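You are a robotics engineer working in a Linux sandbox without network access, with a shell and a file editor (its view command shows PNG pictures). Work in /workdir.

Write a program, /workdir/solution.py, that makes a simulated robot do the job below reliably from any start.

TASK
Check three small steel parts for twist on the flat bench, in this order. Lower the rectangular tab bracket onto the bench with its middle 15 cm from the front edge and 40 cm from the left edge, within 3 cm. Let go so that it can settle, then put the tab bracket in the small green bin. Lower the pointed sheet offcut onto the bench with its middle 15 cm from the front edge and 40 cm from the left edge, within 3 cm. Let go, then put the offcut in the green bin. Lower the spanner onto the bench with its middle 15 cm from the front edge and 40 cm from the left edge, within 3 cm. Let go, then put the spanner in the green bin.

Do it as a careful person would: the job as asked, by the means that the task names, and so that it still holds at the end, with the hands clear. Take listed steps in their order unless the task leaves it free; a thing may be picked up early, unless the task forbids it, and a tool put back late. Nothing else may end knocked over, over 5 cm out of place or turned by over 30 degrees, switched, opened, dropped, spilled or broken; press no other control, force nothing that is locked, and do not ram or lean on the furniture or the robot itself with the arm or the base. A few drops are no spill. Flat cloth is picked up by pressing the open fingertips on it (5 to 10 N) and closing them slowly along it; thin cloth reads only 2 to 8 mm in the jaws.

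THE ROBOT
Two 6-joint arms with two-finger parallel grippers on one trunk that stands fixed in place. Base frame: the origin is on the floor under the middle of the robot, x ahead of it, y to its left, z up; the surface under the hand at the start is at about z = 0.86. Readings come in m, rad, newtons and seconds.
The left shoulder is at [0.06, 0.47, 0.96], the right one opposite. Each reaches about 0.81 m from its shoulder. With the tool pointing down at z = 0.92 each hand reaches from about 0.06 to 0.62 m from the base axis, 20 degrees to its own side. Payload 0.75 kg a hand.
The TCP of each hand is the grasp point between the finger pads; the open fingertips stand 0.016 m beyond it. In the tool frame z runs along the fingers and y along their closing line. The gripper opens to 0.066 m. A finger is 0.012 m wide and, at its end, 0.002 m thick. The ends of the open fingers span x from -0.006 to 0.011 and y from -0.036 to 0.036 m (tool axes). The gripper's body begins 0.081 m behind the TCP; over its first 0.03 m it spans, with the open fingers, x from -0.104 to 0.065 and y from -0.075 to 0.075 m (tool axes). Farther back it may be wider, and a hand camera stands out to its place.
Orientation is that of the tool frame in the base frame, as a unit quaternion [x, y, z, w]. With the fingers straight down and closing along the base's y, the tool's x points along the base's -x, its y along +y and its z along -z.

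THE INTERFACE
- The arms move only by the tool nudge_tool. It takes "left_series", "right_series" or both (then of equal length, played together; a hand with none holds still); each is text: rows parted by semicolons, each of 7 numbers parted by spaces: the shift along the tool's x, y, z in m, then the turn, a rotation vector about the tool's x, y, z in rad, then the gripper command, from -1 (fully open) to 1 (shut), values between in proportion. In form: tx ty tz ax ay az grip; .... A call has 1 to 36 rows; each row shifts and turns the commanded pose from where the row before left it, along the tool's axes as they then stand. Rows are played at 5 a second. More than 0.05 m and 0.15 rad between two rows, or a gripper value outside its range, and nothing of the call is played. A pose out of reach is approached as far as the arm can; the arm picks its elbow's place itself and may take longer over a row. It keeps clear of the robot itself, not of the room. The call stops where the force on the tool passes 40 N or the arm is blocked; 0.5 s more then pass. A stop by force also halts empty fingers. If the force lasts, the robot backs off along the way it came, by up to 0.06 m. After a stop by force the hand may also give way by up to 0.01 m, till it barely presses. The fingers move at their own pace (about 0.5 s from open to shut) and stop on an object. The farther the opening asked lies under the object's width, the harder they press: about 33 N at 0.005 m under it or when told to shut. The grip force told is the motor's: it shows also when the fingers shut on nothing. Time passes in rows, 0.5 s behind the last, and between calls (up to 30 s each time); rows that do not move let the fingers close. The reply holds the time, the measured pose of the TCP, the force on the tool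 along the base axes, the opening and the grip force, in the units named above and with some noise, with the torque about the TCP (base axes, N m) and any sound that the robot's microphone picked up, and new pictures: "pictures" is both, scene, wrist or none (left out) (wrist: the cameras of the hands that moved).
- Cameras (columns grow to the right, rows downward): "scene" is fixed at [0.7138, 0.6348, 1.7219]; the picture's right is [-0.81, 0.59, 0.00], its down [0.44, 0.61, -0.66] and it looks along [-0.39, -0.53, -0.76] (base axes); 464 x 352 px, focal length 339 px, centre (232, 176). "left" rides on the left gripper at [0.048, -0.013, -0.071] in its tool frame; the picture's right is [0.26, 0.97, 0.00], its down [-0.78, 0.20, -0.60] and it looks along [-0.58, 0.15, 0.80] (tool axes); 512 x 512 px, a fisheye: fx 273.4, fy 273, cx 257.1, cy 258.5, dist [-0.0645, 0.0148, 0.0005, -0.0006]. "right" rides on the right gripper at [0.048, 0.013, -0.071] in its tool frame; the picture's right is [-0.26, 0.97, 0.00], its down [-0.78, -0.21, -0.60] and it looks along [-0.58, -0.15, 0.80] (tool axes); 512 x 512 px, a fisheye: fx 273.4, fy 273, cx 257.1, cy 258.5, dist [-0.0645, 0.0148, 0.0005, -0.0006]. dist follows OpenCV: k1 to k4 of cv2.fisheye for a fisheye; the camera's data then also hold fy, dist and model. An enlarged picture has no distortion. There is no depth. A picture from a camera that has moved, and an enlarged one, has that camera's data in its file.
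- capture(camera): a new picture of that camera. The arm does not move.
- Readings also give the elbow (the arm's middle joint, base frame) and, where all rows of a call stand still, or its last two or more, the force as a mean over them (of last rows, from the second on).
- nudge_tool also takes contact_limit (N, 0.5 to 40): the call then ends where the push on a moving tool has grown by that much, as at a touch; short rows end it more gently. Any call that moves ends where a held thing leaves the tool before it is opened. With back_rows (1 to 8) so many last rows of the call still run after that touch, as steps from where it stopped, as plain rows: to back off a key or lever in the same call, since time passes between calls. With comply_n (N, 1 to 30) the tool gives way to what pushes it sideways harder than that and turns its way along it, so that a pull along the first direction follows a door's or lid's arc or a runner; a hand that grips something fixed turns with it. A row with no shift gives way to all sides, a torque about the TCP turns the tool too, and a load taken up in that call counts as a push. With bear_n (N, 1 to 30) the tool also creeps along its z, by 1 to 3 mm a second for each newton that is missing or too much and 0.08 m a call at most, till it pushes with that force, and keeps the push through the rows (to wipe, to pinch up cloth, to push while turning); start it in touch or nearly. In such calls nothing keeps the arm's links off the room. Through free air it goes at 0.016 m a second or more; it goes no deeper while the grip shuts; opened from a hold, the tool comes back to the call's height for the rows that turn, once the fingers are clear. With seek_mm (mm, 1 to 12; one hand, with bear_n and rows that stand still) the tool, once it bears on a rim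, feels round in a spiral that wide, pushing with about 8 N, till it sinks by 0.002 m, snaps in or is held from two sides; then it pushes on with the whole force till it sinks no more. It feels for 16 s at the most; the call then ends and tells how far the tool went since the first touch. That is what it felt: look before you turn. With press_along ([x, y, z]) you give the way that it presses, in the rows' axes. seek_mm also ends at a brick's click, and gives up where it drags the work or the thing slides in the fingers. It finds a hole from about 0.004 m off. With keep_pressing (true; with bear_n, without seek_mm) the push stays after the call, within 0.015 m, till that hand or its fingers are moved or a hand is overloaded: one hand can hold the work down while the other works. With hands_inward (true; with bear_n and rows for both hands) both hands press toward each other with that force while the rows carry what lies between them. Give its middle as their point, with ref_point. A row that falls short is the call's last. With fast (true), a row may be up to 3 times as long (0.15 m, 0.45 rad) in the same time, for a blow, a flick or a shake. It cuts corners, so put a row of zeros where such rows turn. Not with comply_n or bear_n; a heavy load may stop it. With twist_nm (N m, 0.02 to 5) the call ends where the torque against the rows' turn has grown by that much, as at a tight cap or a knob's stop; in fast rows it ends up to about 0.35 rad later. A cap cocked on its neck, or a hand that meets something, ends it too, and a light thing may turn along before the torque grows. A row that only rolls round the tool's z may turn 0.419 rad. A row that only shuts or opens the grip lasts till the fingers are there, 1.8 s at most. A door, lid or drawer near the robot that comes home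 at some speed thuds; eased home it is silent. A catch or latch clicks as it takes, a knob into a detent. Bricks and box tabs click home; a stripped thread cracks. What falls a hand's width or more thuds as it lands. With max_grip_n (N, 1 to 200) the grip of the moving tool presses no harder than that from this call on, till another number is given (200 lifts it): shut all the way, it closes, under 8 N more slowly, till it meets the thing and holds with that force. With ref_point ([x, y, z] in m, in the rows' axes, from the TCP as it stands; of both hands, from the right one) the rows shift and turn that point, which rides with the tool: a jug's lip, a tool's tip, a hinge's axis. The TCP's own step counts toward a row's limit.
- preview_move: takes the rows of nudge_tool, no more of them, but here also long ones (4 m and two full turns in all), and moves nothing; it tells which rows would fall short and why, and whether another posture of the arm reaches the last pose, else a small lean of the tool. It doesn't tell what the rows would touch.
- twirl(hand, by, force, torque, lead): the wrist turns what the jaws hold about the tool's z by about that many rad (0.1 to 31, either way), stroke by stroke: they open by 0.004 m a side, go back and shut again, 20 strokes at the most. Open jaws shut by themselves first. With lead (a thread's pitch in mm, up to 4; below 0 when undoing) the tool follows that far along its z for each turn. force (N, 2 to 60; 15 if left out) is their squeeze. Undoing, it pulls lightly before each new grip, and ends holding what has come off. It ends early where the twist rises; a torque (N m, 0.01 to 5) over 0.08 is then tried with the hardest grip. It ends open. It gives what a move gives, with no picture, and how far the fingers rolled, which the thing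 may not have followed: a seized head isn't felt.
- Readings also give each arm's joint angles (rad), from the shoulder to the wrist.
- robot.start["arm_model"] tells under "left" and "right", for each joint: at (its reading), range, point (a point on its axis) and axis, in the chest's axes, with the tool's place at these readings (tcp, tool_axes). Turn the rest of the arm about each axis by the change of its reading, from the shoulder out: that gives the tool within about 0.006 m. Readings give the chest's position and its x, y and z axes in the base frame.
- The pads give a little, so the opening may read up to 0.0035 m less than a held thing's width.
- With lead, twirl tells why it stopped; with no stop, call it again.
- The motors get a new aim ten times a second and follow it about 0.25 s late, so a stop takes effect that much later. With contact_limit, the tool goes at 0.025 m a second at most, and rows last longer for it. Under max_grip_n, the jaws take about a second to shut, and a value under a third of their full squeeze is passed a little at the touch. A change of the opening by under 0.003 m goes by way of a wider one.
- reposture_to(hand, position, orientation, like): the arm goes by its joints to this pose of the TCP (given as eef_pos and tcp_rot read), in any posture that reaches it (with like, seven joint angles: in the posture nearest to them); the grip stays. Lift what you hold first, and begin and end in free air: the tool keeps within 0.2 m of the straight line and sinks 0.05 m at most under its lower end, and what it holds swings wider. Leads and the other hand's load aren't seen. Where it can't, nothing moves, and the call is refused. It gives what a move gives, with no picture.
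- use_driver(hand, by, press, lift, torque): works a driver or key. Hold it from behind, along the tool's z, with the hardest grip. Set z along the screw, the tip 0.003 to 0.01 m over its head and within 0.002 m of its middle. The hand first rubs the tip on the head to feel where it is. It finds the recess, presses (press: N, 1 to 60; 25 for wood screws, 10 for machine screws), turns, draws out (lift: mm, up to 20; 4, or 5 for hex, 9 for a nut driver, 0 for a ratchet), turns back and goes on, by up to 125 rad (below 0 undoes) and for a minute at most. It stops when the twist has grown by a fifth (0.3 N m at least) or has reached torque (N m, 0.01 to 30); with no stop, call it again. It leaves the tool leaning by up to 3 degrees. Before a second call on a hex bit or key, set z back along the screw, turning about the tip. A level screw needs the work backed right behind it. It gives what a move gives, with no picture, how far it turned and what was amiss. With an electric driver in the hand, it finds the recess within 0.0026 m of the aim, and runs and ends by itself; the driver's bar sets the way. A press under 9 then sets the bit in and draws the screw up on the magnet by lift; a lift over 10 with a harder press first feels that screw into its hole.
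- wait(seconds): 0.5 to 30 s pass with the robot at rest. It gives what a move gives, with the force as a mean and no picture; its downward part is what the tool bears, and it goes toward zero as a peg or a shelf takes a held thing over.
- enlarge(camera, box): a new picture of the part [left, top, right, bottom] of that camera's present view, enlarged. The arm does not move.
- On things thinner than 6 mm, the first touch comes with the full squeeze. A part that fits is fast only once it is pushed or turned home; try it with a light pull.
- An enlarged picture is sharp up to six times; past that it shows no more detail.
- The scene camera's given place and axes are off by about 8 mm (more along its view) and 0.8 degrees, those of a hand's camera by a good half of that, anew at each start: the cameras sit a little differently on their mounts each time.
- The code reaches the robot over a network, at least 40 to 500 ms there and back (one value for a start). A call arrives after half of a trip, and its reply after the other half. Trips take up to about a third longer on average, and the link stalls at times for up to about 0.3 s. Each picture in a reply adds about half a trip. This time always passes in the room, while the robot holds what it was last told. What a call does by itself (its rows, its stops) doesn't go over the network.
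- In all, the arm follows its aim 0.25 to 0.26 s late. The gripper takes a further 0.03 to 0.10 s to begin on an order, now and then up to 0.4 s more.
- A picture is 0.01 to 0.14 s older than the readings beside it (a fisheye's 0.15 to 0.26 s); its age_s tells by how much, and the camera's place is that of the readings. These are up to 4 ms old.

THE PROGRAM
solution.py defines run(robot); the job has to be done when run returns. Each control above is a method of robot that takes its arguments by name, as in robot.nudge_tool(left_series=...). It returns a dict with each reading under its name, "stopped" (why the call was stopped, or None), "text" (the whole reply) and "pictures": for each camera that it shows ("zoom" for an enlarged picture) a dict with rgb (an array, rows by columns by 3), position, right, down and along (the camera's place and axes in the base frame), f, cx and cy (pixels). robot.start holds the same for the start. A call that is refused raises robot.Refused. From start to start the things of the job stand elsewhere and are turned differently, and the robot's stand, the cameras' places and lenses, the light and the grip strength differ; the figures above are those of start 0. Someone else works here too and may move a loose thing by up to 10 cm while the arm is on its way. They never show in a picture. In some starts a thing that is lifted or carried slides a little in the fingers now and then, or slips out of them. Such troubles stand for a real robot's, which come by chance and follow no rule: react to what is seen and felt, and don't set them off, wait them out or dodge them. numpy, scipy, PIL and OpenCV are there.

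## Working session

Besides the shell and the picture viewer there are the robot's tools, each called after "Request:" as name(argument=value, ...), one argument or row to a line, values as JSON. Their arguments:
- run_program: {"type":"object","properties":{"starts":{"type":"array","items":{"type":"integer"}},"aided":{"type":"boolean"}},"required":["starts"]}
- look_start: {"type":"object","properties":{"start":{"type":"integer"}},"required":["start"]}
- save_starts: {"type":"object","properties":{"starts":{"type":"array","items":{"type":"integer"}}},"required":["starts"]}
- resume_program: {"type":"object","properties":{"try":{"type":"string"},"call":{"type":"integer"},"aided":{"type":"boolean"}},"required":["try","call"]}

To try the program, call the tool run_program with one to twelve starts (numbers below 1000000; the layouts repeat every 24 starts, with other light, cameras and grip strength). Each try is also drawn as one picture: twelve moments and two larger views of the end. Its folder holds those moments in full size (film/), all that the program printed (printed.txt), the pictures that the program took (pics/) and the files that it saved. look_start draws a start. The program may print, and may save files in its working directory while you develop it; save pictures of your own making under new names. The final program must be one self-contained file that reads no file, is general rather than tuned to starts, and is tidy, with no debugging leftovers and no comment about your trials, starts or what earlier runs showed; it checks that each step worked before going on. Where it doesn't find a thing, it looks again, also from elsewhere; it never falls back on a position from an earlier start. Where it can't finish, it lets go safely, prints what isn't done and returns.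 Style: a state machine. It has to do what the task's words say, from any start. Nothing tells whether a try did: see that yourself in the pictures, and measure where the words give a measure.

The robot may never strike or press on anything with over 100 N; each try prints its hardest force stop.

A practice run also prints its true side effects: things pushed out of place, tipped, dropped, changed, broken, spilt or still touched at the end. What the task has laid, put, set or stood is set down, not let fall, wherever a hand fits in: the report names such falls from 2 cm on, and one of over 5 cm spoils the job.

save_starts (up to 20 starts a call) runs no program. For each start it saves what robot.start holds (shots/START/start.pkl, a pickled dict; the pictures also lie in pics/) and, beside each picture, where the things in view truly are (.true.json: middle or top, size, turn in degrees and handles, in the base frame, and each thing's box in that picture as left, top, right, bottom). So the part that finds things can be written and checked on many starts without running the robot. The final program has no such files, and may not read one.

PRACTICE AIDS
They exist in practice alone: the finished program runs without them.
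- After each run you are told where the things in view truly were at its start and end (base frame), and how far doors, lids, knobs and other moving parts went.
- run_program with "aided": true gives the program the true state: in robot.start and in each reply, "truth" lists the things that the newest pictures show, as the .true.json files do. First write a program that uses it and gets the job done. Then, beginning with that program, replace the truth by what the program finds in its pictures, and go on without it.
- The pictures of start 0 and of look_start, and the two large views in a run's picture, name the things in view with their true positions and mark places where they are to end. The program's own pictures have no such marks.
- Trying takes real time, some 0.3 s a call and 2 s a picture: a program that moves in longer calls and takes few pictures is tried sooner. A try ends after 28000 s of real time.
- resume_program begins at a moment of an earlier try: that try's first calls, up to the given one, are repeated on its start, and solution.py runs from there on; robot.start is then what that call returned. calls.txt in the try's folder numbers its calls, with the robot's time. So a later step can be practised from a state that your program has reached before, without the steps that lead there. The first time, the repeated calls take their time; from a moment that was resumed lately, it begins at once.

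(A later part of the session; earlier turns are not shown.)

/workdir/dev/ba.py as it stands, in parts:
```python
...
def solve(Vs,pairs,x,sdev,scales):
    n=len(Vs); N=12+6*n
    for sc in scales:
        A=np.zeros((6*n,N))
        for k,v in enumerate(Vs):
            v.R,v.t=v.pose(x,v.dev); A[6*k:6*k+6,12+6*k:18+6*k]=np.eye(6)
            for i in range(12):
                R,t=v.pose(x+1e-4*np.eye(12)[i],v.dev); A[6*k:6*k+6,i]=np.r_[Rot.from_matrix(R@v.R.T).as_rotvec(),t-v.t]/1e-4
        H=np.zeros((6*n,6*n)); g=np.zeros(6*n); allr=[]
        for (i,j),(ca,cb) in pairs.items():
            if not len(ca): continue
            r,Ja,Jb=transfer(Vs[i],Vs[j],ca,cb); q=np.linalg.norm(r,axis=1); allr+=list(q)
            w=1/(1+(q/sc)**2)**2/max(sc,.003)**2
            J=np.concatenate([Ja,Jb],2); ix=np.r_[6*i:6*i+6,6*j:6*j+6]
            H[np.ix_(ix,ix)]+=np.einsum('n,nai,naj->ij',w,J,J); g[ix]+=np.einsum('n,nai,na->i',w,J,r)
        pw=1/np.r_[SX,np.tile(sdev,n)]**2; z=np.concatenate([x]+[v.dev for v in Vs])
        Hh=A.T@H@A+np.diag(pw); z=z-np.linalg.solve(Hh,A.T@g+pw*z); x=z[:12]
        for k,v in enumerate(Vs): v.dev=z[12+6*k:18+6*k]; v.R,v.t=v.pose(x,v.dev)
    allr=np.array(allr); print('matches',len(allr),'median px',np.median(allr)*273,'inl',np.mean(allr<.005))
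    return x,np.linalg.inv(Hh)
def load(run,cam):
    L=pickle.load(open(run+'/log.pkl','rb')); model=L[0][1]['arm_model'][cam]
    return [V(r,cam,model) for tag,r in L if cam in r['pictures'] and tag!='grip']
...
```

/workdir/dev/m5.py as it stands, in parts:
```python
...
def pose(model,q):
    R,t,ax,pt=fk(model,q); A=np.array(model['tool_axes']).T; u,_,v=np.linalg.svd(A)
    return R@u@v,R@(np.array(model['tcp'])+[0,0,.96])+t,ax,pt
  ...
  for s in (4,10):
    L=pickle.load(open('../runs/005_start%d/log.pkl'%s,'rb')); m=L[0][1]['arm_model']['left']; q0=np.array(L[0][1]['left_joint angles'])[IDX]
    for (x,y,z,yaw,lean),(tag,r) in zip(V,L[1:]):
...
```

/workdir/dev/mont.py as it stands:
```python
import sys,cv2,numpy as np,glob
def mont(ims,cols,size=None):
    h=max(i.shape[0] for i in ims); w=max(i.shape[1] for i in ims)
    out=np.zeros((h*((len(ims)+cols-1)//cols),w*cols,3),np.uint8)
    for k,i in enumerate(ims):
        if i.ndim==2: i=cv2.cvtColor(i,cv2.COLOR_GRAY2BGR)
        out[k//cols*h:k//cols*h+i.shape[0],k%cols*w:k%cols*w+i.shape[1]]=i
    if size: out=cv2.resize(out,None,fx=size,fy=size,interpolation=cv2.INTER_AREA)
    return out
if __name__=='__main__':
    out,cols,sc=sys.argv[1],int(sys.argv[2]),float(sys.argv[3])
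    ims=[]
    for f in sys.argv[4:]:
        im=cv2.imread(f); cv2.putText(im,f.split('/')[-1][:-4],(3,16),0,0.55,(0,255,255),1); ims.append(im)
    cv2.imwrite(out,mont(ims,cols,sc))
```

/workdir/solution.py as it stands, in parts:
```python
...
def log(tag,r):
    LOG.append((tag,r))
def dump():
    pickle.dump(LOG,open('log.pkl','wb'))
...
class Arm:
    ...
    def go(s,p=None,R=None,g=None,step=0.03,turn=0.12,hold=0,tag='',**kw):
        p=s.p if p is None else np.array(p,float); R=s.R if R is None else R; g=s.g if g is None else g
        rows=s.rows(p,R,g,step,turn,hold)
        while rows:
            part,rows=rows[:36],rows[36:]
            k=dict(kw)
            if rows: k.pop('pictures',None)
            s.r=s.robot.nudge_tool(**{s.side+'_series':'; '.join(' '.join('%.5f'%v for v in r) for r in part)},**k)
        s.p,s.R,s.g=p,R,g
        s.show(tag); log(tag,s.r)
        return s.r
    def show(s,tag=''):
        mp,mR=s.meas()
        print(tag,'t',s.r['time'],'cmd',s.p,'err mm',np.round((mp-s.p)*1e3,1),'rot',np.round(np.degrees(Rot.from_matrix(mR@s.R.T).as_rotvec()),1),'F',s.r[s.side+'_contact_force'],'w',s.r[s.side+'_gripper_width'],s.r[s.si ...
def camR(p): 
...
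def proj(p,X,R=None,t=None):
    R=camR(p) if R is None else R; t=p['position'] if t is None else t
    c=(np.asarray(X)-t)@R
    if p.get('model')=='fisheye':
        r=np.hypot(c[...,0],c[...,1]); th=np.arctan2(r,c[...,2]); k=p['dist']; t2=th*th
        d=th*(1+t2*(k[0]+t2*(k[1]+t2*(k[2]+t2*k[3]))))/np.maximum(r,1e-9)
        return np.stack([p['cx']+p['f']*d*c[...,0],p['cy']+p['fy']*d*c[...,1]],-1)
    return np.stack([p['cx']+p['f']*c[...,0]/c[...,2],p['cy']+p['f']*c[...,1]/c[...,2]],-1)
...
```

```bash
mkdir -p /workdir/src && cd /workdir/src && cat > a_geometry.py <<'E'
"""Lowers three steel parts onto the bench's check spot, one after the other, and puts each in the green bin.

The wrist cameras do all the finding. An arm first looks at the bench from several sides and
works out from the bench's stains where its joints and its camera truly are. Things are then
found by their edges, and grasps and placings are planned with a model of the gripper.
Lengths are in metres and angles in radians; a pose is a 4 x 4 matrix in the base frame.
"""
import itertools
import math
from dataclasses import dataclass, field

import cv2
import numpy as np
from scipy.optimize import least_squares
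from scipy.spatial.transform import Rotation

BENCH_Z = 0.86
SPOT_FROM_FRONT, SPOT_FROM_LEFT, SPOT_TOLERANCE = 0.15, 0.40, 0.03
TIP = 0.016            # the fingertips' lead on the TCP
FULL_OPENING = 0.066
UP = np.array([0.0, 0.0, 1.0])
DOWNWARD = np.diag([-1.0, 1.0, -1.0])


# ---------------------------------------------------------------- geometry

def unit(v):
    return v / (np.linalg.norm(v, axis=-1, keepdims=True) + 1e-12)


def wrap(angle):
    return (angle + math.pi) % math.tau - math.pi


def turn(vector):
    return cv2.Rodrigues(np.array(vector, float))[0]


def turn_vector(matrix):
    return Rotation.from_matrix(matrix[:3, :3]).as_rotvec()


def orthonormal(columns):
    u, _, v = np.linalg.svd(np.array(columns, float).T)
    return u @ v


def pose(rotation=None, position=(0, 0, 0)):
    out = np.eye(4)
    out[:3, 3] = position
    if rotation is not None:
        out[:3, :3] = rotation
    return out


def flat_pose(x, y, yaw, z=BENCH_Z):
    return pose(turn(yaw * UP), (x, y, z))


def yaw_of(frame):
    return math.atan2(frame[1, 0], frame[0, 0])


def inverse(frame):
    return pose(frame[:3, :3].T, -frame[:3, 3] @ frame[:3, :3])


def carry(frame, points):
    return np.asarray(points) @ frame[:3, :3].T + frame[:3, 3]


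def raised(frame, by):
    return pose(frame[:3, :3], frame[:3, 3] + by * UP)


def nudged(frame, change):
    """The frame turned about its own origin by change[:3] and shifted by change[3:], in base axes."""
    return pose(turn(change[:3]) @ frame[:3, :3], frame[:3, 3] + change[3:])


def difference(frame, origin):
    """The change that nudges origin to frame."""
    return np.r_[turn_vector(frame[:3, :3] @ origin[:3, :3].T), frame[:3, 3] - origin[:3, 3]]


def skew(v):
    return np.cross(np.eye(3), v[..., None, :])


class Chain:
    """The joints of one arm."""

    def __init__(self, start, side):
        model = start["arm_model"][side]
        chest = pose(orthonormal(start["chest axes"]), start["chest position"])
        ranges = np.array(model["range"])
        self.moving = ranges[:, 1] > ranges[:, 0]
        self.rest = np.array(model["at"])[self.moving]
        self.axes = unit(np.array(model["axis"])[self.moving]) @ chest[:3, :3].T
        self.points = carry(chest, np.array(model["point"])[self.moving])
        self.tool = chest @ pose(orthonormal(model["tool_axes"]), model["tcp"])
        self.shoulder = self.points[1]
        self.wrist_length = np.linalg.norm(self.tool[:3, 3] - self.points[4])

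    def forward(self, angles):
        """The tool's pose at these angles, and its Jacobian."""
        link, axes, points = np.eye(4), [], []
        for axis, point, angle in zip(self.axes, self.points, angles - self.rest):
            axes.append(link[:3, :3] @ axis)
            points.append(carry(link, point))
            rotation = turn(axis * angle)
            link = link @ pose(rotation, point - rotation @ point)
        tool = link @ self.tool
        return tool, np.c_[axes, np.cross(axes, tool[:3, 3] - points)].T

    def solve(self, target):
        """The elbow-up angles that put the tool at target."""
        bearing = self.bearing(target)
        angles = np.array([-bearing, 0.3, 1.4, 0.0, 1.3, self.split(target)[1] - bearing])
        for _ in range(40):
            tool, jacobian = self.forward(angles)
            step = np.linalg.solve(jacobian.T @ jacobian + 1e-5 * np.eye(6), jacobian.T @ difference(target, tool))
            angles += np.clip(step, -0.3, 0.3)
            if np.abs(step).max() < 1e-5:
                break
        return angles

    def bearing(self, tool):
        x, y, _ = tool[:3, 3] - self.wrist_length * tool[:3, 2] - self.shoulder
        return math.atan2(y, x)

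    def split(self, tool):
        """The tool's lean (a rotation vector) and its spin, counted on the wrist's way round."""
        across = np.cross(-UP, tool[:3, 2])
        lean = unit(across) * math.atan2(np.linalg.norm(across), -tool[2, 2])
        bearing = self.bearing(tool)
        return lean, bearing + wrap(yaw_of(turn(-lean) @ tool[:3, :3] @ DOWNWARD) - bearing)

    def stretch(self, tool):
        """The distance from shoulder to wrist."""
        return np.linalg.norm(tool[:3, 3] - self.wrist_length * tool[:3, 2] - self.shoulder)

    def outward_pose(self, position, spin, lean):
        """A pose with the fingers down, leaning away from the shoulder."""
        axis = unit(np.cross(np.subtract(position, self.shoulder), UP))
        return pose(turn(lean * axis) @ turn(spin * UP) @ DOWNWARD, position)

E
cat > b_view.py <<'E'

# ---------------------------------------------------------------- pictures

def finger_points(width, side, margin=0.0):
    """The corners of one finger in the tool frame; side is 1 or -1."""
    sections = ((TIP + margin, -0.006, 0.006, 0.0, 0.002), (-0.029, -0.022, 0.022, 0.002, 0.021),
                (-0.050, -0.028, 0.028, 0.003, 0.023), (-0.072, -0.020, 0.020, 0.004, 0.026))
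    return np.array([(x, side * (width / 2 + y), z) for z, x0, x1, y0, y1 in sections
                     for x in (x0 - margin, x1 + margin) for y in (y0 - margin, y1 + margin)])


class View:
    """A wrist picture, with the pose from which it was taken."""

    def __init__(self, hand, reply):
        self.hand, self.lens = hand, reply["pictures"][hand.side]
        self.angles, self.read_tool = hand.readings(reply)
        self.width = reply[hand.side + "_gripper_width"]
        camera = pose(orthonormal([self.lens[axis] for axis in ("right", "down", "along")]), self.lens["position"])
        self.read_mount = inverse(self.read_tool) @ camera
        self.rgb = self.lens["rgb"].astype(np.float32)
        self.smooth = cv2.GaussianBlur(np.sqrt(self.rgb + 4), (0, 0), 0.8)
        self.play = np.zeros(6)
        self.update()

    def camera_for(self, errors):
        tool = self.hand.true_pose(self.angles, self.read_tool, errors)
        mount = nudged(self.read_mount, errors[6:])
        return nudged(tool @ mount, self.play)

    def update(self):
        """Takes over the hand's present calibration."""
        self.camera = self.camera_for(self.hand.errors)
        self.tool = self.camera @ inverse(nudged(self.read_mount, self.hand.errors[6:]))
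        clear = np.zeros(self.rgb.shape[:2], np.uint8)
        cv2.circle(clear, (round(self.lens["cx"]), round(self.lens["cy"])), round(1.03 * self.lens["f"]), 1, -1)
        clear[:4] = clear[-4:] = clear[:, :4] = clear[:, -4:] = 0
        for side in (1, -1):
            corners = finger_points(self.width, side, 0.002)
            middles = (corners[:, None] + corners[None]).reshape(-1, 3) / 2
            cv2.fillConvexPoly(clear, cv2.convexHull(self.pixels(carry(self.tool, middles)).astype(np.int32)), 0)
        self.clear = clear

    def pixels(self, points):
        local = carry(inverse(self.camera), points)
        radius = np.hypot(local[..., 0], local[..., 1]) + 1e-9
        angle = np.minimum(np.arctan2(radius, local[..., 2]), 1.5)
        scale = angle * np.polyval([*self.lens["dist"][::-1], 1], angle ** 2) / radius
        focal, centre = (self.lens["f"], self.lens["fy"]), (self.lens["cx"], self.lens["cy"])
        return local[..., :2] * scale[..., None] * focal + centre

    @staticmethod
    def sample(image, pixels, how=cv2.INTER_LINEAR):
        return cv2.remap(image, pixels.astype(np.float32), None, how)

    def sees(self, pixels):
        return self.sample(self.clear, pixels, cv2.INTER_NEAREST) > 0

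    def grain(self, points):
        """How long a pixel is at most on a level surface at these points."""
        offset = points - self.camera[:3, 3]
        return (offset ** 2).sum(-1) / np.abs(offset[..., 2]) / self.lens["f"]


class Grid:
    """Level raster over the bench: rows run along x and columns along y."""

    def __init__(self, low, high, step, z=BENCH_Z):
        self.low, self.step, self.z = np.array(low, float), step, z
        self.shape = tuple(np.ceil((high - self.low) / step).astype(int))
        self.points = self.at(np.moveaxis(np.indices(self.shape), 0, -1))

    def at(self, cells):
        return np.insert(self.low + self.step * np.asarray(cells), 2, self.z, axis=-1)


def blur(image, sigma):
    return cv2.GaussianBlur(image, (0, 0), sigma)


# ---------------------------------------------------------------- calibration

# How far the readings may be off: six joints, then the camera mount's turn and shift.
ERROR_SPREAD = np.array([0.015, 0.01, 0.01, 0.04, 0.03, 0.05] + [0.005] * 3 + [0.003] * 3)
# Per pass: search reach in cells, a single view's play (turn, shift) and the outlier scales in rad.
PASSES = ((26, (0.003, 0.001), (0.08, 0.05, 0.03, 0.02, 0.01, 0.006)),
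          (8, (0.004, 0.001), (0.02, 0.01, 0.006, 0.004)),
          (4, (0.005, 0.0015), (0.006, 0.004, 0.003, 0.003)))
BENCH_GRID = Grid((0.15, -0.50), (0.75, 0.75), 0.00125)


class Stains:
    """The fine pattern of the bench's top as one view shows it, seen from straight above."""

    def __init__(self, view):
        self.camera = view.camera
        rgb = blur(view.rgb, 1.5)
        grey = rgb.mean(2)
        steel = (grey > 0.45 * np.percentile(grey[view.clear > 0], 75)) & (grey < 250)
        steel &= rgb[..., 1] < 1.18 * rgb[..., ::2].mean(2)
        pixels = view.pixels(BENCH_GRID.points)
        usable = view.sample(cv2.erode(view.clear * steel, np.ones((9, 9))), pixels, cv2.INTER_NEAREST)
        self.weight = (usable * (view.grain(BENCH_GRID.points) < 0.0035)).astype(np.float32)
        level = view.sample(np.log(view.rgb.mean(2) + 10), pixels)
        self.weight *= 1 - cv2.dilate((np.abs(self.detail(level)) > 0.11).astype(np.uint8), np.ones((13, 13)))
        self.pattern = np.tanh(self.detail(level) / 0.03)

    def detail(self, level):
        fine, coarse = (blur(level * self.weight, sigma) / (blur(self.weight, sigma) + 1e-4) for sigma in (1.2, 4))
        return (fine - coarse) * self.weight

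    def rays(self, cells):
        return unit(carry(inverse(self.camera), BENCH_GRID.at(cells)))

    def match(self, other, reach, half=14, stride=20):
        """Rays of both cameras to the stains that both show."""
        shared = cv2.blur(self.weight * other.weight, (2 * half + 1,) * 2)
        rim, found = half + reach, []
        for i, j in rim + stride * np.argwhere(shared[rim:-rim:stride, rim:-rim:stride] > 0.75):
            score = cv2.matchTemplate(other.pattern[i - rim:i + rim + 1, j - rim:j + rim + 1],
                                      self.pattern[i - half:i + half + 1, j - half:j + half + 1], cv2.TM_CCORR_NORMED)
            row, column = np.unravel_index(score.argmax(), score.shape)
            if score[row, column] < 0.5 or not (0 < row < 2 * reach and 0 < column < 2 * reach):
                continue
            c = score[row - 1:row + 2, column - 1:column + 2]
            mixed = (c[2, 2] + c[0, 0] - c[2, 0] - c[0, 2]) / 4
            bend = np.array([[c[2, 1] + c[0, 1] - 2 * c[1, 1], mixed], [mixed, c[1, 2] + c[1, 0] - 2 * c[1, 1]]])
            if np.linalg.eigvalsh(bend)[1] < -0.025:
                peak = (row, column) - np.linalg.solve(bend, [(c[2, 1] - c[0, 1]) / 2, (c[1, 2] - c[1, 0]) / 2])
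                found.append((i, j, *((i, j) + peak - reach)))
        found = np.reshape(found, (-1, 4))
        return self.rays(found[:, :2]), other.rays(found[:, 2:])


def ray_misfit(first, second, first_rays, second_rays):
    """By what angles two cameras' rays miss each other on the bench, and how that changes with their poses."""
    out, seen = first_rays @ first[:3, :3].T, second_rays @ second[:3, :3].T
    arm = out * ((BENCH_Z - first[2, 3]) / out[:, 2:])
    back = first[:3, 3] + arm - second[:3, 3]
    length = np.linalg.norm(back, axis=1)[:, None, None]
    across = unit(np.cross(seen, (1, 0, 0)))
    gauge = np.stack([across, np.cross(seen, across)], 1) / length
    misfit = gauge @ back[..., None]
    gauge = gauge - misfit * back[:, None] / length ** 2
    slide = np.eye(3) - out[..., None] * UP / out[:, 2, None, None]
    return misfit[..., 0], np.concatenate([-gauge @ slide @ skew(arm), gauge @ slide, gauge @ skew(back), -gauge], 2)


def adjust(hand, views, matches, play, scale):
    """One Gauss-Newton step on the hand's errors and the views' play; returns the count of good matches."""
    count = 6 * len(views)
    cameras = [view.camera_for(hand.errors) for view in views]
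    effect = np.vstack([np.transpose([difference(view.camera_for(hand.errors + 1e-4 * one), camera) / 1e-4
                                      for one in np.eye(12)]) for view, camera in zip(views, cameras)])
    effect = np.c_[effect, np.eye(count)]
    normal, slope, good = np.zeros((count, count)), np.zeros(count), 0
    for (i, j), rays in matches.items():
        misfit, jacobian = ray_misfit(cameras[i], cameras[j], *rays)
        size = np.linalg.norm(misfit, axis=1)
        weight = 1 / (1 + (size / scale) ** 2) ** 2 / scale ** 2
        index = np.r_[6 * i:6 * i + 6, 6 * j:6 * j + 6]
        normal[np.ix_(index, index)] += np.einsum("n,nai,naj->ij", weight, jacobian, jacobian)
        slope[index] += np.einsum("n,nai,na->i", weight, jacobian, misfit)
        good += np.count_nonzero(size < scale)
    prior = 1 / np.r_[ERROR_SPREAD, np.tile(np.repeat(play, 3), len(views))] ** 2
    state = np.concatenate([hand.errors] + [view.play for view in views])
    state -= np.linalg.solve(effect.T @ normal @ effect + np.diag(prior), effect.T @ slope + prior * state)
    hand.errors = state[:12]
    for view, values in zip(views, state[12:].reshape(-1, 6)):
        view.play = values
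    return good


def calibrate(hand, views):
    """Fits the hand's errors to the views; returns how many stains then agree between them."""
    good = 0
    for reach, play, scales in PASSES[:1] + PASSES:
        stains = [Stains(view) for view in views]
        matches = {(i, j): stains[i].match(stains[j], reach) for i in range(len(views)) for j in range(i)}
        for scale in scales:
            good = adjust(hand, views, matches, play, scale)
        for view in views:
            view.update()
    return good

E
cat > d_hand.py <<'E'

# ---------------------------------------------------------------- the hand

class Hand:
    """One arm with its gripper and camera. Poses given and returned are true ones, not readings."""

    def __init__(self, robot, side):
        self.robot, self.side, self.reply = robot, side, robot.start
        self.chain = Chain(robot.start, side)
        self.errors = np.zeros(12)
        self.command = self.readings(self.reply)[1]
        self.opening = FULL_OPENING

    def readings(self, reply):
        rotation = Rotation.from_quat(reply[self.side + "_tcp_rot"]).as_matrix()
        angles = np.array(reply[self.side + "_joint angles"])[self.chain.moving]
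        return angles, pose(rotation, reply[self.side + "_eef_pos"])

    def true_pose(self, angles, read, errors):
        return self.chain.forward(angles + errors[:6])[0] @ inverse(self.chain.forward(angles)[0]) @ read

    @property
    def tool(self):
        return self.true_pose(*self.readings(self.reply), self.errors)

    @property
    def width(self):
        return self.reply[self.side + "_gripper_width"]

    def path(self, goal, step, swing):
        """Commanded poses along the straight line to goal, with the wrist kept off its stops."""
        start, end = (np.r_[np.hstack(self.chain.split(p)), p[:3, 3]] for p in (self.command, goal))
        way = end - start
        count = math.ceil(max(np.linalg.norm(way[4:]) / step, (np.linalg.norm(way[:3]) + abs(way[3])) / swing, 1))
        return [pose(turn(s[:3]) @ turn(s[3] * UP) @ DOWNWARD, s[4:]) for s in np.linspace(start, end, count + 1)[1:]]

    def play(self, poses, picture=False):
        """Plays commanded poses as rows; returns False where the robot stopped short."""
        grip = min(1.0, max(-1.0, 1 - 2 * self.opening / FULL_OPENING))
        for first in range(0, len(poses), 36):
            rows = []
            for following in poses[first:first + 36]:
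                row = inverse(self.command) @ following
                rows.append(" ".join(f"{value:.6f}" for value in (*row[:3, 3], *turn_vector(row), grip)))
                self.command = following
            shown = "wrist" if picture and first + 36 >= len(poses) else "none"
            self.reply = self.robot.nudge_tool(**{self.side + "_series": "; ".join(rows)}, pictures=shown)
            if self.reply["stopped"]:
                self.command = self.readings(self.reply)[1]
                return False
        return True

    def move(self, target, step=0.03, swing=0.14, picture=False):
        goal = self.chain.forward(self.chain.solve(target) - self.errors[:6])[0]
        return self.play(self.path(goal, step, swing) + [goal] * (2 if picture else 0), picture)

    def look(self):
        if self.side not in self.reply.get("pictures", ()):
            self.reply = self.robot.capture(camera=self.side)
        return View(self, self.reply)

E
cat > /workdir/dev/tail.py <<'E'


import pickle as _pickle, traceback as _tb, time as _time
np.set_printoptions(precision=4, suppress=True, linewidth=170)
class _Logger:
    def __init__(s, robot):
        s.robot=robot; s.Refused=robot.Refused; s.log=[]; s.start=s.note('start',{},robot.start)
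    def note(s,name,kw,r):
        c=dict(r); c['pictures']={k:dict(p,rgb=cv2.imencode('.png',p['rgb'])[1]) for k,p in (r.get('pictures') or {}).items()}
        s.log.append((name,kw,c)); s.truth=r.get('truth') or getattr(s,'truth',None)
        return r
    def __getattr__(s,name):
        f=getattr(s.robot,name)
        return lambda **kw: s.note(name,kw,f(**kw))
_run=run
def run(robot):
    L=_Logger(robot)
    try: _run(L)
    except Exception: _tb.print_exc(); print(_tb.format_exc()[-1200:])
    finally: _pickle.dump(L.log,open('log.pkl','wb'))
E
cat > /workdir/dev/s1.py <<'E'
SURVEY={'left':[(.38,.50,1.06,0,0),(.40,.42,1.02,50,0),(.40,.32,1.06,0,0),(.42,.34,1.0,-55,0),(.40,.26,1.02,-110,0),(.40,.14,1.02,-60,10),(.38,.04,1.04,-20,25)],
 'right':[(.35,-.30,1.06,0,0),(.38,-.25,1.03,55,0),(.38,-.15,1.03,110,0),(.37,-.06,1.04,60,15),(.36,0,1.04,10,25),(.36,.06,1.02,60,30)]}
def run(robot):
    for side in ('left','right'):
        h=Hand(robot,side)
        for x,y,z,spin,lean in SURVEY[side]:
            T=h.chain.outward_pose((x,y,z),math.radians(spin),math.radians(lean))
            ok=h.move(T,picture=True)
            if not ok or np.abs(difference(h.tool,T)[3:]).max()>.03: print(side,x,y,ok,h.reply['stopped'],difference(h.tool,T))
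        if side=='left': h.move(h.chain.outward_pose((.3,.45,1.1),0,0))
E
cd /workdir; cat src/a_geometry.py src/b_view.py src/d_hand.py dev/s1.py dev/tail.py > solution.py; python - <<'E'
import pickle,numpy as np,solution as S
s=pickle.load(open('shots/0/start.pkl','rb'))
class R: start=s
for side in('left','right'):
  h=S.Hand(R,side)
  for x,y,z,sp,l in S.SURVEY[side]:
    T=h.chain.outward_pose((x,y,z),np.radians(sp),np.radians(l)); q=h.chain.solve(T)
    print(q,np.abs(S.difference(h.chain.forward(q)[0],T)).max().round(6),h.chain.stretch(T).round(3),h.chain.split(T)[1])
v=np.array([1,2,3.]);print(S.skew(v)@[0,1,0],np.cross(v,[0,1,0]))
E
```

```text
[-0.0934 -0.125   1.7138 -0.0001  1.5536 -0.0943] 0.0 0.44 1.5265566588595902e-16
[ 0.1456 -0.0422  1.7554  0.0007  1.4289  1.0173] 0.0 0.431 0.8726646259971645
[0.4152 0.0411 1.5217 0.0003 1.5795 0.4144] 0.0 0.477 -1.6653345369377348e-16
[ 0.3467  0.095   1.6544 -0.0005  1.3929 -0.614 ] 0.0 0.452 -0.9599310885968815
[ 0.5536  0.1411  1.5263 -0.0008  1.4744 -1.3671] 0.0 0.477 -1.9198621771937625
[ 0.7704  0.2784  1.3437 -0.0003  1.3458 -0.2776] 0.0 0.509 -1.0471975511965974
[0.9307 0.3231 1.2628 0.0006 1.1201 0.5805] 0.0 0.522 -0.34906585039886606
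[ 0.5297 -0.0768  1.661   0.0005  1.5581  0.5289] 0.0 0.45 -1.1102230246251565e-16
[ 0.6021  0.1006  1.5464 -0.0002  1.4954 -0.3586] 0.0 0.473 0.959931088596881
[ 0.7854  0.3268  1.2285 -0.0007  1.5866  5.1479] 0.0 0.527 1.919862177193762
[ 0.9231  0.3653  1.159  -0.0001  1.3563 -0.1249] 0.0 0.537 1.0471975511965976
[1.0022 0.4069 1.1339 0.0008 1.165  0.8265] 0.0 0.54 0.17453292519943298
[1.0554 0.5584 0.9789 0.0001 1.0815 0.0074] 0.0 0.56 1.0471975511965976
[-3.  0.  1.] [-3.  0.  1.]
```

```bash
cd /workdir; python - <<'E'
s=open('src/a_geometry.py').read()
s=s.replace("""        angles = np.array([-bearing, 0.3, 1.4, 0.0, 1.3, self.split(target)[1] - bearing])
""","""        roll = self.split(target)[1] - bearing
        angles = np.array([bearing * self.axes[0, 2], 0.3, 1.4, 0.0, 1.3, roll * self.axes[5, 2]])
""")
open('src/a_geometry.py','w').write(s)
E
cat src/a_geometry.py src/b_view.py src/d_hand.py dev/s1.py dev/tail.py > solution.py; python - <<'E'
import pickle,numpy as np,solution as S
s=pickle.load(open('shots/0/start.pkl','rb'))
class R: start=s
h=S.Hand(R,'right'); print(h.chain.axes)
for x,y,z,sp,l in S.SURVEY['right']:
    T=h.chain.outward_pose((x,y,z),np.radians(sp),np.radians(l)); q=h.chain.solve(T); print(q)
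E
```

```text
[[ 0.      0.      1.    ]
 [ 0.0006  1.      0.    ]
 [ 0.0006  1.      0.    ]
 [ 0.9485 -0.0006  0.3168]
 [-0.0001  1.      0.0021]
 [-0.0075  0.0021 -1.    ]]
[ 0.5297 -0.0768  1.661   0.0005  1.5581  0.5289]
[ 0.6021  0.1006  1.5464 -0.0002  1.4954 -0.3586]
[ 0.7854  0.3268  1.2285 -0.0007  1.5866 -1.1353]
[ 0.9231  0.3653  1.159  -0.0001  1.3563 -0.1249]
[1.0022 0.4069 1.1339 0.0008 1.165  0.8265]
[1.0554 0.5584 0.9789 0.0001 1.0815 0.0074]
```

Request:
run_program(
  starts=[0,1,2,3,4,5,6,7,8,9,10,11],
  aided=true,
)

```text
start 0: the program ran to its end; ended at 37 s after 14 calls; force stops 0; side effects: none; picture: runs/007_start0/film.png
truly, at the start (base frame, m): steel tab bracket middle [0.365, 0.232, 0.871], turned -90.0 degrees; steel work bench middle [0.65, -0.6, 0.43], turned -90.0 degrees; small green bin middle [0.449, -0.111, 0.89], turned -169.0 degrees; steel offcut middle [0.352, 0.123, 0.866], turned -90.0 degrees; spanner middle [0.396, 0.441, 0.864], turned -90.0 degrees
truly, at the end (base frame, m): steel tab bracket middle [0.365, 0.232, 0.871], turned -90.0 degrees; steel work bench middle [0.65, -0.6, 0.43], turned -90.0 degrees; small green bin middle [0.449, -0.111, 0.89], turned -169.0 degrees; steel offcut middle [0.352, 0.123, 0.866], turned -90.0 degrees; spanner middle [0.396, 0.441, 0.864], turned -90.0 degrees; steel cross member middle [0.65, -0.189, 0.879], turned -88.0 degrees
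truly, parts that move: part sensor plunger slides from 0 (shut) to 6 (open) mm: -0 at the start, -0 to -0 on the way, -0 at the end

start 1: the program ran to its end; ended at 38 s after 14 calls; force stops 0; side effects: none; picture: runs/007_start1/film.png
truly, at the start (base frame, m): steel tab bracket middle [0.337, 0.334, 0.871], turned -90.0 degrees; steel work bench middle [0.65, -0.6, 0.43], turned -90.0 degrees; small green bin middle [0.417, -0.07, 0.89], turned -86.0 degrees; steel offcut middle [0.348, 0.11, 0.866], turned -90.0 degrees; spanner middle [0.303, 0.484, 0.864], turned -90.0 degrees; steel cross member middle [0.698, 0.51, 0.879], turned -2.0 degrees
truly, at the end (base frame, m): steel tab bracket middle [0.337, 0.334, 0.871], turned -90.0 degrees; steel work bench middle [0.65, -0.6, 0.43], turned -90.0 degrees; small green bin middle [0.417, -0.07, 0.89], turned -86.0 degrees; steel offcut middle [0.348, 0.11, 0.866], turned -90.0 degrees; spanner middle [0.303, 0.484, 0.864], turned -90.0 degrees; steel cross member middle [0.598, -0.165, 0.879], turned -88.0 degrees
truly, parts that move: part sensor plunger slides from 0 (shut) to 6 (open) mm: -0 at the start, -0 to -0 on the way, -0 at the end

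start 2: the program ran to its end; ended at 37 s after 14 calls; force stops 0; side effects: none; picture: runs/007_start2/film.png
truly, at the start (base frame, m): steel tab bracket middle [0.401, 0.362, 0.871], turned -90.0 degrees; steel work bench middle [0.65, -0.55, 0.43], turned -90.0 degrees; small green bin middle [0.422, -0.044, 0.89], turned 100.0 degrees; steel offcut middle [0.371, 0.151, 0.866], turned -90.0 degrees; spanner middle [0.508, 0.511, 0.864], turned -90.0 degrees
truly, at the end (base frame, m): steel tab bracket middle [0.401, 0.362, 0.871], turned -90.0 degrees; steel work bench middle [0.65, -0.55, 0.43], turned -90.0 degrees; small green bin middle [0.422, -0.044, 0.89], turned 100.0 degrees; steel offcut middle [0.371, 0.151, 0.866], turned -90.0 degrees; spanner middle [0.508, 0.511, 0.864], turned -90.0 degrees; steel cross member middle [0.618, -0.115, 0.879], turned -88.0 degrees
truly, parts that move: part sensor plunger slides from 0 (shut) to 6 (open) mm: -0 at the start, -0 to -0 on the way, -0 at the end

start 3: the program ran to its end; ended at 36 s after 14 calls; force stops 0; side effects: none; picture: runs/007_start3/film.png
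truly, at the start (base frame, m): steel tab bracket middle [0.413, 0.293, 0.871], turned -90.0 degrees; steel work bench middle [0.7, -0.6, 0.43], turned -90.0 degrees; small green bin middle [0.433, -0.058, 0.89], turned -25.0 degrees; steel offcut middle [0.403, 0.123, 0.866], turned -90.0 degrees; spanner middle [0.481, 0.442, 0.864], turned -90.0 degrees
truly, at the end (base frame, m): steel tab bracket middle [0.413, 0.293, 0.871], turned -90.0 degrees; steel work bench middle [0.7, -0.6, 0.43], turned -90.0 degrees; small green bin middle [0.433, -0.058, 0.89], turned -25.0 degrees; steel offcut middle [0.403, 0.123, 0.866], turned -90.0 degrees; spanner middle [0.481, 0.442, 0.864], turned -90.0 degrees; steel cross member middle [0.665, -0.165, 0.879], turned -88.0 degrees
truly, parts that move: part sensor plunger slides from 0 (shut) to 6 (open) mm: -0 at the start, -0 to -0 on the way, -0 at the end

start 4: the program ran to its end; ended at 37 s after 14 calls; force stops 0; side effects: none; picture: runs/007_start4/film.png
truly, at the start (base frame, m): steel tab bracket middle [0.343, 0.25, 0.871], turned -90.0 degrees; steel work bench middle [0.65, -0.6, 0.43], turned -90.0 degrees; small green bin middle [0.391, -0.095, 0.89], turned 71.0 degrees; steel offcut middle [0.355, 0.148, 0.866], turned -90.0 degrees; spanner middle [0.467, 0.387, 0.864], turned -90.0 degrees
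truly, at the end (base frame, m): steel tab bracket middle [0.343, 0.25, 0.871], turned -90.0 degrees; steel work bench middle [0.65, -0.6, 0.43], turned -90.0 degrees; small green bin middle [0.391, -0.095, 0.89], turned 71.0 degrees; steel offcut middle [0.355, 0.148, 0.866], turned -90.0 degrees; spanner middle [0.467, 0.387, 0.864], turned -90.0 degrees; steel cross member middle [0.611, -0.165, 0.879], turned -88.0 degrees
truly, parts that move: part sensor plunger slides from 0 (shut) to 6 (open) mm: -0 at the start, -0 to -0 on the way, -0 at the end

start 5: the program ran to its end; ended at 36 s after 14 calls; force stops 0; side effects: none; picture: runs/007_start5/film.png
truly, at the start (base frame, m): steel tab bracket middle [0.324, 0.366, 0.871], turned -90.0 degrees; steel work bench middle [0.65, -0.55, 0.43], turned -90.0 degrees; small green bin middle [0.395, -0.003, 0.89], turned 87.0 degrees; steel offcut middle [0.414, 0.175, 0.866], turned -90.0 degrees; spanner middle [0.335, 0.516, 0.864], turned -90.0 degrees
truly, at the end (base frame, m): steel tab bracket middle [0.324, 0.366, 0.871], turned -90.0 degrees; steel work bench middle [0.65, -0.55, 0.43], turned -90.0 degrees; small green bin middle [0.395, -0.003, 0.89], turned 87.0 degrees; steel offcut middle [0.414, 0.175, 0.866], turned -90.0 degrees; spanner middle [0.335, 0.516, 0.864], turned -90.0 degrees; steel cross member middle [0.612, -0.115, 0.879], turned -88.0 degrees
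truly, parts that move: part sensor plunger slides from 0 (shut) to 6 (open) mm: -0 at the start, -0 to -0 on the way, -0 at the end

start 6: the program ran to its end; ended at 37 s after 14 calls; force stops 0; side effects: none; picture: runs/007_start6/film.png
truly, at the start (base frame, m): steel tab bracket middle [0.279, 0.402, 0.871], turned -90.0 degrees; steel work bench middle [0.6, -0.55, 0.43], turned -90.0 degrees; small green bin middle [0.364, 0.009, 0.89], turned -67.0 degrees; steel offcut middle [0.274, 0.256, 0.866], turned -90.0 degrees; spanner middle [0.391, 0.407, 0.864], turned -90.0 degrees; steel cross member middle [0.672, 0.56, 0.879], turned -2.0 degrees
truly, at the end (base frame, m): steel tab bracket middle [0.279, 0.402, 0.871], turned -90.0 degrees; steel work bench middle [0.6, -0.55, 0.43], turned -90.0 degrees; small green bin middle [0.364, 0.009, 0.89], turned -67.0 degrees; steel offcut middle [0.274, 0.256, 0.866], turned -90.0 degrees; spanner middle [0.391, 0.407, 0.864], turned -90.0 degrees; steel cross member middle [0.572, -0.115, 0.879], turned -88.0 degrees; steel cross member middle [0.672, 0.56, 0.879], turned -2.0 degrees
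truly, parts that move: part sensor plunger slides from 0 (shut) to 6 (open) mm: -0 at the start, -0 to -0 on the way, -0 at the end; red jig clamp arm turns from -3 (shut) to 91 (open) degrees: 88 at the start, 88 to 88 on the way, 88 at the end

start 7: the program ran to its end; ended at 38 s after 14 calls; force stops 0; side effects: none; picture: runs/007_start7/film.png
truly, at the start (base frame, m): steel tab bracket middle [0.46, 0.327, 0.871], turned -90.0 degrees; steel work bench middle [0.65, -0.6, 0.43], turned -90.0 degrees; small green bin middle [0.396, -0.085, 0.89], turned 91.0 degrees; steel offcut middle [0.422, 0.068, 0.866], turned -90.0 degrees; spanner middle [0.442, 0.495, 0.864], turned -90.0 degrees; part sensor plunger middle [0.628, -0.55, 0.905], slid to -0.0 (shut 0.0, open 0.006)
truly, at the end (base frame, m): steel tab bracket middle [0.46, 0.327, 0.871], turned -90.0 degrees; steel work bench middle [0.65, -0.6, 0.43], turned -90.0 degrees; small green bin middle [0.396, -0.085, 0.89], turned 91.0 degrees; steel offcut middle [0.422, 0.068, 0.866], turned -90.0 degrees; spanner middle [0.442, 0.495, 0.864], turned -90.0 degrees; steel cross member middle [0.61, -0.165, 0.879], turned -88.0 degrees
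truly, parts that move: part sensor plunger slides from 0 (shut) to 6 (open) mm: -0 at the start, -0 to -0 on the way, -0 at the end

start 8: the program ran to its end; ended at 38 s after 14 calls; force stops 0; side effects: none; picture: runs/007_start8/film.png
truly, at the start (base frame, m): steel tab bracket middle [0.479, 0.328, 0.871], turned -90.0 degrees; steel work bench middle [0.7, -0.6, 0.43], turned -90.0 degrees; small green bin middle [0.414, -0.027, 0.89], turned 98.0 degrees; steel offcut middle [0.357, 0.151, 0.866], turned -90.0 degrees; spanner middle [0.401, 0.274, 0.864], turned -90.0 degrees
truly, at the end (base frame, m): steel tab bracket middle [0.479, 0.328, 0.871], turned -90.0 degrees; steel work bench middle [0.7, -0.6, 0.43], turned -90.0 degrees; small green bin middle [0.414, -0.027, 0.89], turned 98.0 degrees; steel offcut middle [0.357, 0.151, 0.866], turned -90.0 degrees; spanner middle [0.401, 0.274, 0.864], turned -90.0 degrees; steel cross member middle [0.635, -0.165, 0.879], turned -88.0 degrees
truly, parts that move: part sensor plunger slides from 0 (shut) to 6 (open) mm: -0 at the start, -0 to -0 on the way, -0 at the end

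start 9: the program ran to its end; ended at 37 s after 14 calls; force stops 0; side effects: none; picture: runs/007_start9/film.png
truly, at the start (base frame, m): steel tab bracket middle [0.295, 0.3, 0.871], turned -90.0 degrees; steel work bench middle [0.6, -0.6, 0.43], turned -90.0 degrees; small green bin middle [0.361, -0.097, 0.89], turned 23.0 degrees; steel offcut middle [0.41, 0.071, 0.866], turned -90.0 degrees; spanner middle [0.295, 0.468, 0.864], turned -90.0 degrees
truly, at the end (base frame, m): steel tab bracket middle [0.295, 0.3, 0.871], turned -90.0 degrees; steel work bench middle [0.6, -0.6, 0.43], turned -90.0 degrees; small green bin middle [0.361, -0.097, 0.89], turned 23.0 degrees; steel offcut middle [0.41, 0.071, 0.866], turned -90.0 degrees; spanner middle [0.295, 0.468, 0.864], turned -90.0 degrees; steel cross member middle [0.6, -0.126, 0.879], turned -88.0 degrees
truly, parts that move: part sensor plunger slides from 0 (shut) to 6 (open) mm: -0 at the start, -0 to -0 on the way, -0 at the end; red jig clamp arm turns from -3 (shut) to 91 (open) degrees: 88 at the start, 88 to 88 on the way, 88 at the end

start 10: the program ran to its end; ended at 42 s after 14 calls; force stops 0; side effects: none; picture: runs/007_start10/film.png
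truly, at the start (base frame, m): steel tab bracket middle [0.295, 0.26, 0.871], turned -90.0 degrees; steel work bench middle [0.6, -0.6, 0.43], turned -90.0 degrees; small green bin middle [0.345, -0.114, 0.89], turned 117.0 degrees; steel offcut middle [0.374, 0.071, 0.866], turned -90.0 degrees; spanner middle [0.302, 0.5, 0.864], turned -90.0 degrees; steel cross member middle [0.656, 0.51, 0.879], turned -2.0 degrees
truly, at the end (base frame, m): steel tab bracket middle [0.295, 0.26, 0.871], turned -90.0 degrees; steel work bench middle [0.6, -0.6, 0.43], turned -90.0 degrees; small green bin middle [0.345, -0.114, 0.89], turned 117.0 degrees; steel offcut middle [0.374, 0.071, 0.866], turned -90.0 degrees; spanner middle [0.302, 0.5, 0.864], turned -90.0 degrees; steel cross member middle [0.556, -0.165, 0.879], turned -88.0 degrees; steel cross member middle [0.656, 0.51, 0.879], turned -2.0 degrees
truly, parts that move: part sensor plunger slides from 0 (shut) to 6 (open) mm: -0 at the start, -0 to -0 on the way, -0 at the end; red jig clamp arm turns from -3 (shut) to 91 (open) degrees: 88 at the start, 88 to 88 on the way, 88 at the end

start 11: the program ran to its end; ended at 38 s after 14 calls; force stops 0; side effects: none; picture: runs/007_start11/film.png
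truly, at the start (base frame, m): steel tab bracket middle [0.257, 0.341, 0.871], turned -90.0 degrees; steel work bench middle [0.6, -0.6, 0.43], turned -90.0 degrees; small green bin middle [0.305, -0.032, 0.89], turned 96.0 degrees; steel offcut middle [0.297, 0.203, 0.866], turned -90.0 degrees; spanner middle [0.322, 0.348, 0.864], turned -90.0 degrees
truly, at the end (base frame, m): steel tab bracket middle [0.257, 0.341, 0.871], turned -90.0 degrees; steel work bench middle [0.6, -0.6, 0.43], turned -90.0 degrees; small green bin middle [0.305, -0.032, 0.89], turned 96.0 degrees; steel offcut middle [0.297, 0.203, 0.866], turned -90.0 degrees; spanner middle [0.322, 0.348, 0.864], turned -90.0 degrees; steel cross member middle [0.544, -0.165, 0.879], turned -88.0 degrees; steel cross member middle [0.644, 0.51, 0.879], turned -2.0 degrees
truly, parts that move: part sensor plunger slides from 0 (shut) to 6 (open) mm: -0 at the start, -0 to -0 on the way, -0 at the end; red jig clamp arm turns from -3 (shut) to 91 (open) degrees: 88 at the start, 88 to 88 on the way, 88 at the end
```

```bash
cd /workdir; cat > dev/lib.py <<'E'
import sys,pickle,glob,time,types,os,math
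import numpy as np, cv2
sys.path.insert(0,'/workdir/dev')
from mont import mont
np.set_printoptions(precision=4, suppress=True, linewidth=170)
def core():
    m=types.ModuleType('core'); sys.modules['core']=m
    src=''.join(open(f).read() for f in sorted(glob.glob('/workdir/src/*.py')))
    open('/tmp/core.py','w').write(src)
    exec(compile(src,'/tmp/core.py','exec'),m.__dict__); return m
S=core()
def load(run):
    L=pickle.load(open('/workdir/runs/%s/log.pkl'%run,'rb'))
    for name,kw,r in L:
        for p in r.get('pictures',{}).values(): p['rgb']=cv2.imdecode(p['rgb'],1)
    return L
def truths(L):
    T={}
    for _,_,r in L:
        for t in r.get('truth') or []:
            for k in ('bracket','offcut','spanner','green bin','bench'):
                if k in t['name'] and 'goal' not in t['name']: T[k.split()[-1]]=t
    return T
def views(L,side):
    class R: start=L[0][2]
    h=S.Hand(R,side)
    return h,[S.View(h,r) for _,_,r in L if side in r.get('pictures',{})]
def bgr(v): return np.ascontiguousarray(v.lens['rgb'][...,::-1])
def save(ims,cols,size=None): cv2.imwrite('/workdir/view/a.png',mont(ims,cols,size))
E
cat > dev/t1.py <<'E'
from lib import *
from multiprocessing import Pool
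def one(run):
    L=load(run); out=[]; res={}
    for side in ('left','right'):
        h,V=views(L,side); t=time.time(); good=S.calibrate(h,V)
        out.append('%s %s good %d dq %s mount %s %s play %.2f t %.0f'%(run,side[0],good,np.degrees(h.errors[:6]).round(1),np.degrees(h.errors[6:9]).round(1),(h.errors[9:]*1e3).round(1),max(np.degrees(np.linalg.norm(v.play[:3])) for v in V),time.time()-t))
        res[side]=(h.errors,[v.play for v in V])
    pickle.dump(res,open('/workdir/runs/%s/cal.pkl'%run,'wb'))
    return '\n'.join(out)
if __name__=='__main__':
    cv2.setNumThreads(1)
    runs=[os.path.basename(p) for a in sys.argv[1:] for p in sorted(glob.glob('/workdir/runs/'+a))]
    for o in Pool(2).imap(one,runs): print(o,flush=True)
E
cd dev; OMP_NUM_THREADS=1 python t1.py '007_*'
```

```text
007_start0 l good 1235 dq [-0.   0.1 -0.1  0.2 -0.6 -3.2] mount [0.3 0.  0. ] [ 0.5  3.5 -0.9] play 0.16 t 7
007_start0 r good 575 dq [ 0.  -0.4 -0.3 -2.8  0.6 -1.6] mount [-0.1 -0.1 -0. ] [ 2.1  1.8 -4.1] play 0.17 t 4
007_start1 l good 1271 dq [ 0.   0.1 -0.   2.  -0.9  0.4] mount [-0.1  0.  -0. ] [ 1.7 -0.7  0.3] play 0.20 t 7
007_start1 r good 351 dq [ 0.  -0.  -0.   3.9  1.4  0.8] mount [ 0.  -0.2  0. ] [ 6.3 -0.5 -1.8] play 0.15 t 5
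007_start10 l good 1421 dq [-0.   0.2  0.   1.4 -0.8  0.4] mount [0.  0.2 0. ] [-2.  -0.5  0.8] play 0.13 t 6
007_start10 r good 601 dq [ 0.  -0.4 -0.4 -2.1 -0.4 -1.2] mount [-0.2  0.1 -0. ] [ 7.2  3.  -3.7] play 0.18 t 5
007_start11 l good 1311 dq [ 0.  -0.1 -0.1  0.8  2.2 -3.1] mount [0.1 0.2 0. ] [ 5.1  2.5 -4.5] play 0.14 t 6
007_start11 r good 614 dq [ 0.  -0.  -0.2 -2.  -0.3  0.3] mount [-0.2 -0.1  0. ] [ 2.  -1.1 -2.6] play 0.15 t 5
007_start2 l good 826 dq [-0.  -0.1 -0.2 -4.1 -1.6 -2. ] mount [ 0.  -0.3 -0. ] [ 1.1  2.6 -0.3] play 0.14 t 7
007_start2 r good 312 dq [ 0.  -0.2 -0.2 -2.1 -1.4  0.3] mount [ 0.  -0.2  0. ] [ 6.9  1.6 -1.3] play 0.16 t 5
007_start3 l good 1145 dq [ 0.   0.4  0.2  2.  -1.9 -1. ] mount [ 0.1 -0.3 -0. ] [1.9 2.2 4.7] play 0.25 t 6
007_start3 r good 258 dq [-0.   0.  -0.   4.2 -1.1  0.9] mount [-0.2 -0.2  0. ] [-2.  -2.4  0.9] play 0.14 t 6
007_start4 l good 630 dq [-0.   0.1 -0.1 -2.4 -1.7  3.8] mount [ 0.2 -0.1 -0.1] [-5.6  4.1  0.6] play 0.31 t 6
007_start4 r good 365 dq [-0.   0.4  0.3  0.6 -0.7 -1.9] mount [-0.1 -0.3 -0. ] [-1.  -0.8  3.2] play 0.15 t 4
007_start5 l good 1498 dq [-0.  -0.4 -0.3  1.5 -2.3  1.4] mount [-0.3  0.  -0. ] [ 3.2 -1.4 -2.6] play 0.22 t 7
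007_start5 r good 307 dq [-0.  -0.1  0.1  1.4 -0.4 -0.5] mount [ 0.  -0.3  0. ] [ 1.  -2.8  0.3] play 0.16 t 5
007_start6 l good 1355 dq [ 0.   0.3  0.3  2.4 -0.8  0.4] mount [0.4 0.1 0. ] [-1.  -0.8  3.6] play 0.57 t 7
007_start6 r good 389 dq [ 0.  -0.2 -0.2 -0.9 -1.  -2.6] mount [-0.1 -0.1 -0. ] [ 2.2 -0.5 -0.5] play 0.20 t 5
007_start7 l good 1493 dq [-0.  -0.  -0.2  1.5  0.3 -2.9] mount [ 0.  -0.4  0. ] [ 2.5 -2.  -2.2] play 0.22 t 7
007_start7 r good 442 dq [ 0.  -0.5 -0.3 10.  -1.9 -1.9] mount [0.3 0.  0. ] [ 5.7 -2.3 -2.1] play 0.23 t 5
007_start8 l good 820 dq [-0.   0.1 -0.   1.4 -0.2  0.3] mount [-0.3 -0.2  0. ] [-3.2 -3.1 -1. ] play 0.27 t 6
007_start8 r good 317 dq [ 0.  -0.4 -0.2  0.5 -0.9 -0.9] mount [0. 0. 0.] [ 2.2 -3.  -1.1] play 0.13 t 4
007_start9 l good 1433 dq [ 0.   0.1 -0.  -2.   1.   0.1] mount [-0.3  0.   0. ] [-1.9 -1.  -0.1] play 0.25 t 7
007_start9 r good 559 dq [-0.  -0.4 -0.3  0.5 -1.1 -1.7] mount [ 0.1 -0.1  0. ] [ 5.2 -2.3 -3. ] play 0.18 t 4
```

```bash
cd /workdir/dev; cat >> lib.py <<'E'
def calibrated(run,side,L=None):
    L=L or load(run); h,V=views(L,side); e,pl=pickle.load(open('/workdir/runs/%s/cal.pkl'%run,'rb'))[side]
    h.errors=e
    for v,p in zip(V,pl): v.play=p
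    for v in V: v.update()
    return h,V,truths(L)
def dots(im,px,k=1,off=(0,0),col=(0,0,255),r=1.2):
    for q in np.reshape(px,(-1,2)): cv2.circle(im,tuple(int(round(((x-o+.5)*k-.5)*16)) for x,o in zip(q,off)),int(r*16),col,-1,cv2.LINE_AA,4)
    return im
E
cat > t2.py <<'E'
from lib import *
ims=[]
for s,side in ((0,'left'),(1,'right'),(10,'right'),(4,'left'),(3,'left'),(7,'right')):
    h,V,T=calibrated('007_start%d'%s,side)
    med=np.median([bgr(v) for v in V],0).astype(np.uint8); v=V[2]
    x0=120 if side=='left' else 130
    im=cv2.resize(med[150:300,x0:x0+270],None,fx=2.2,fy=2.2,interpolation=cv2.INTER_CUBIC)
    P=np.vstack([S.finger_points(v.width,k) for k in (1,-1)])
    dots(im,v.pixels(S.carry(v.tool,P)),2.2,(x0,150),r=1.6)
    dots(im,v.pixels(S.carry(v.camera@S.inverse(v.read_mount),P)),2.2,(x0,150),(0,255,0),r=1.6)
    cv2.putText(im,'%d %s'%(s,side),(5,20),0,.6,(0,255,255),1); ims.append(im)
save(ims,2)
E
python t2.py
```

```text
(no output)
```

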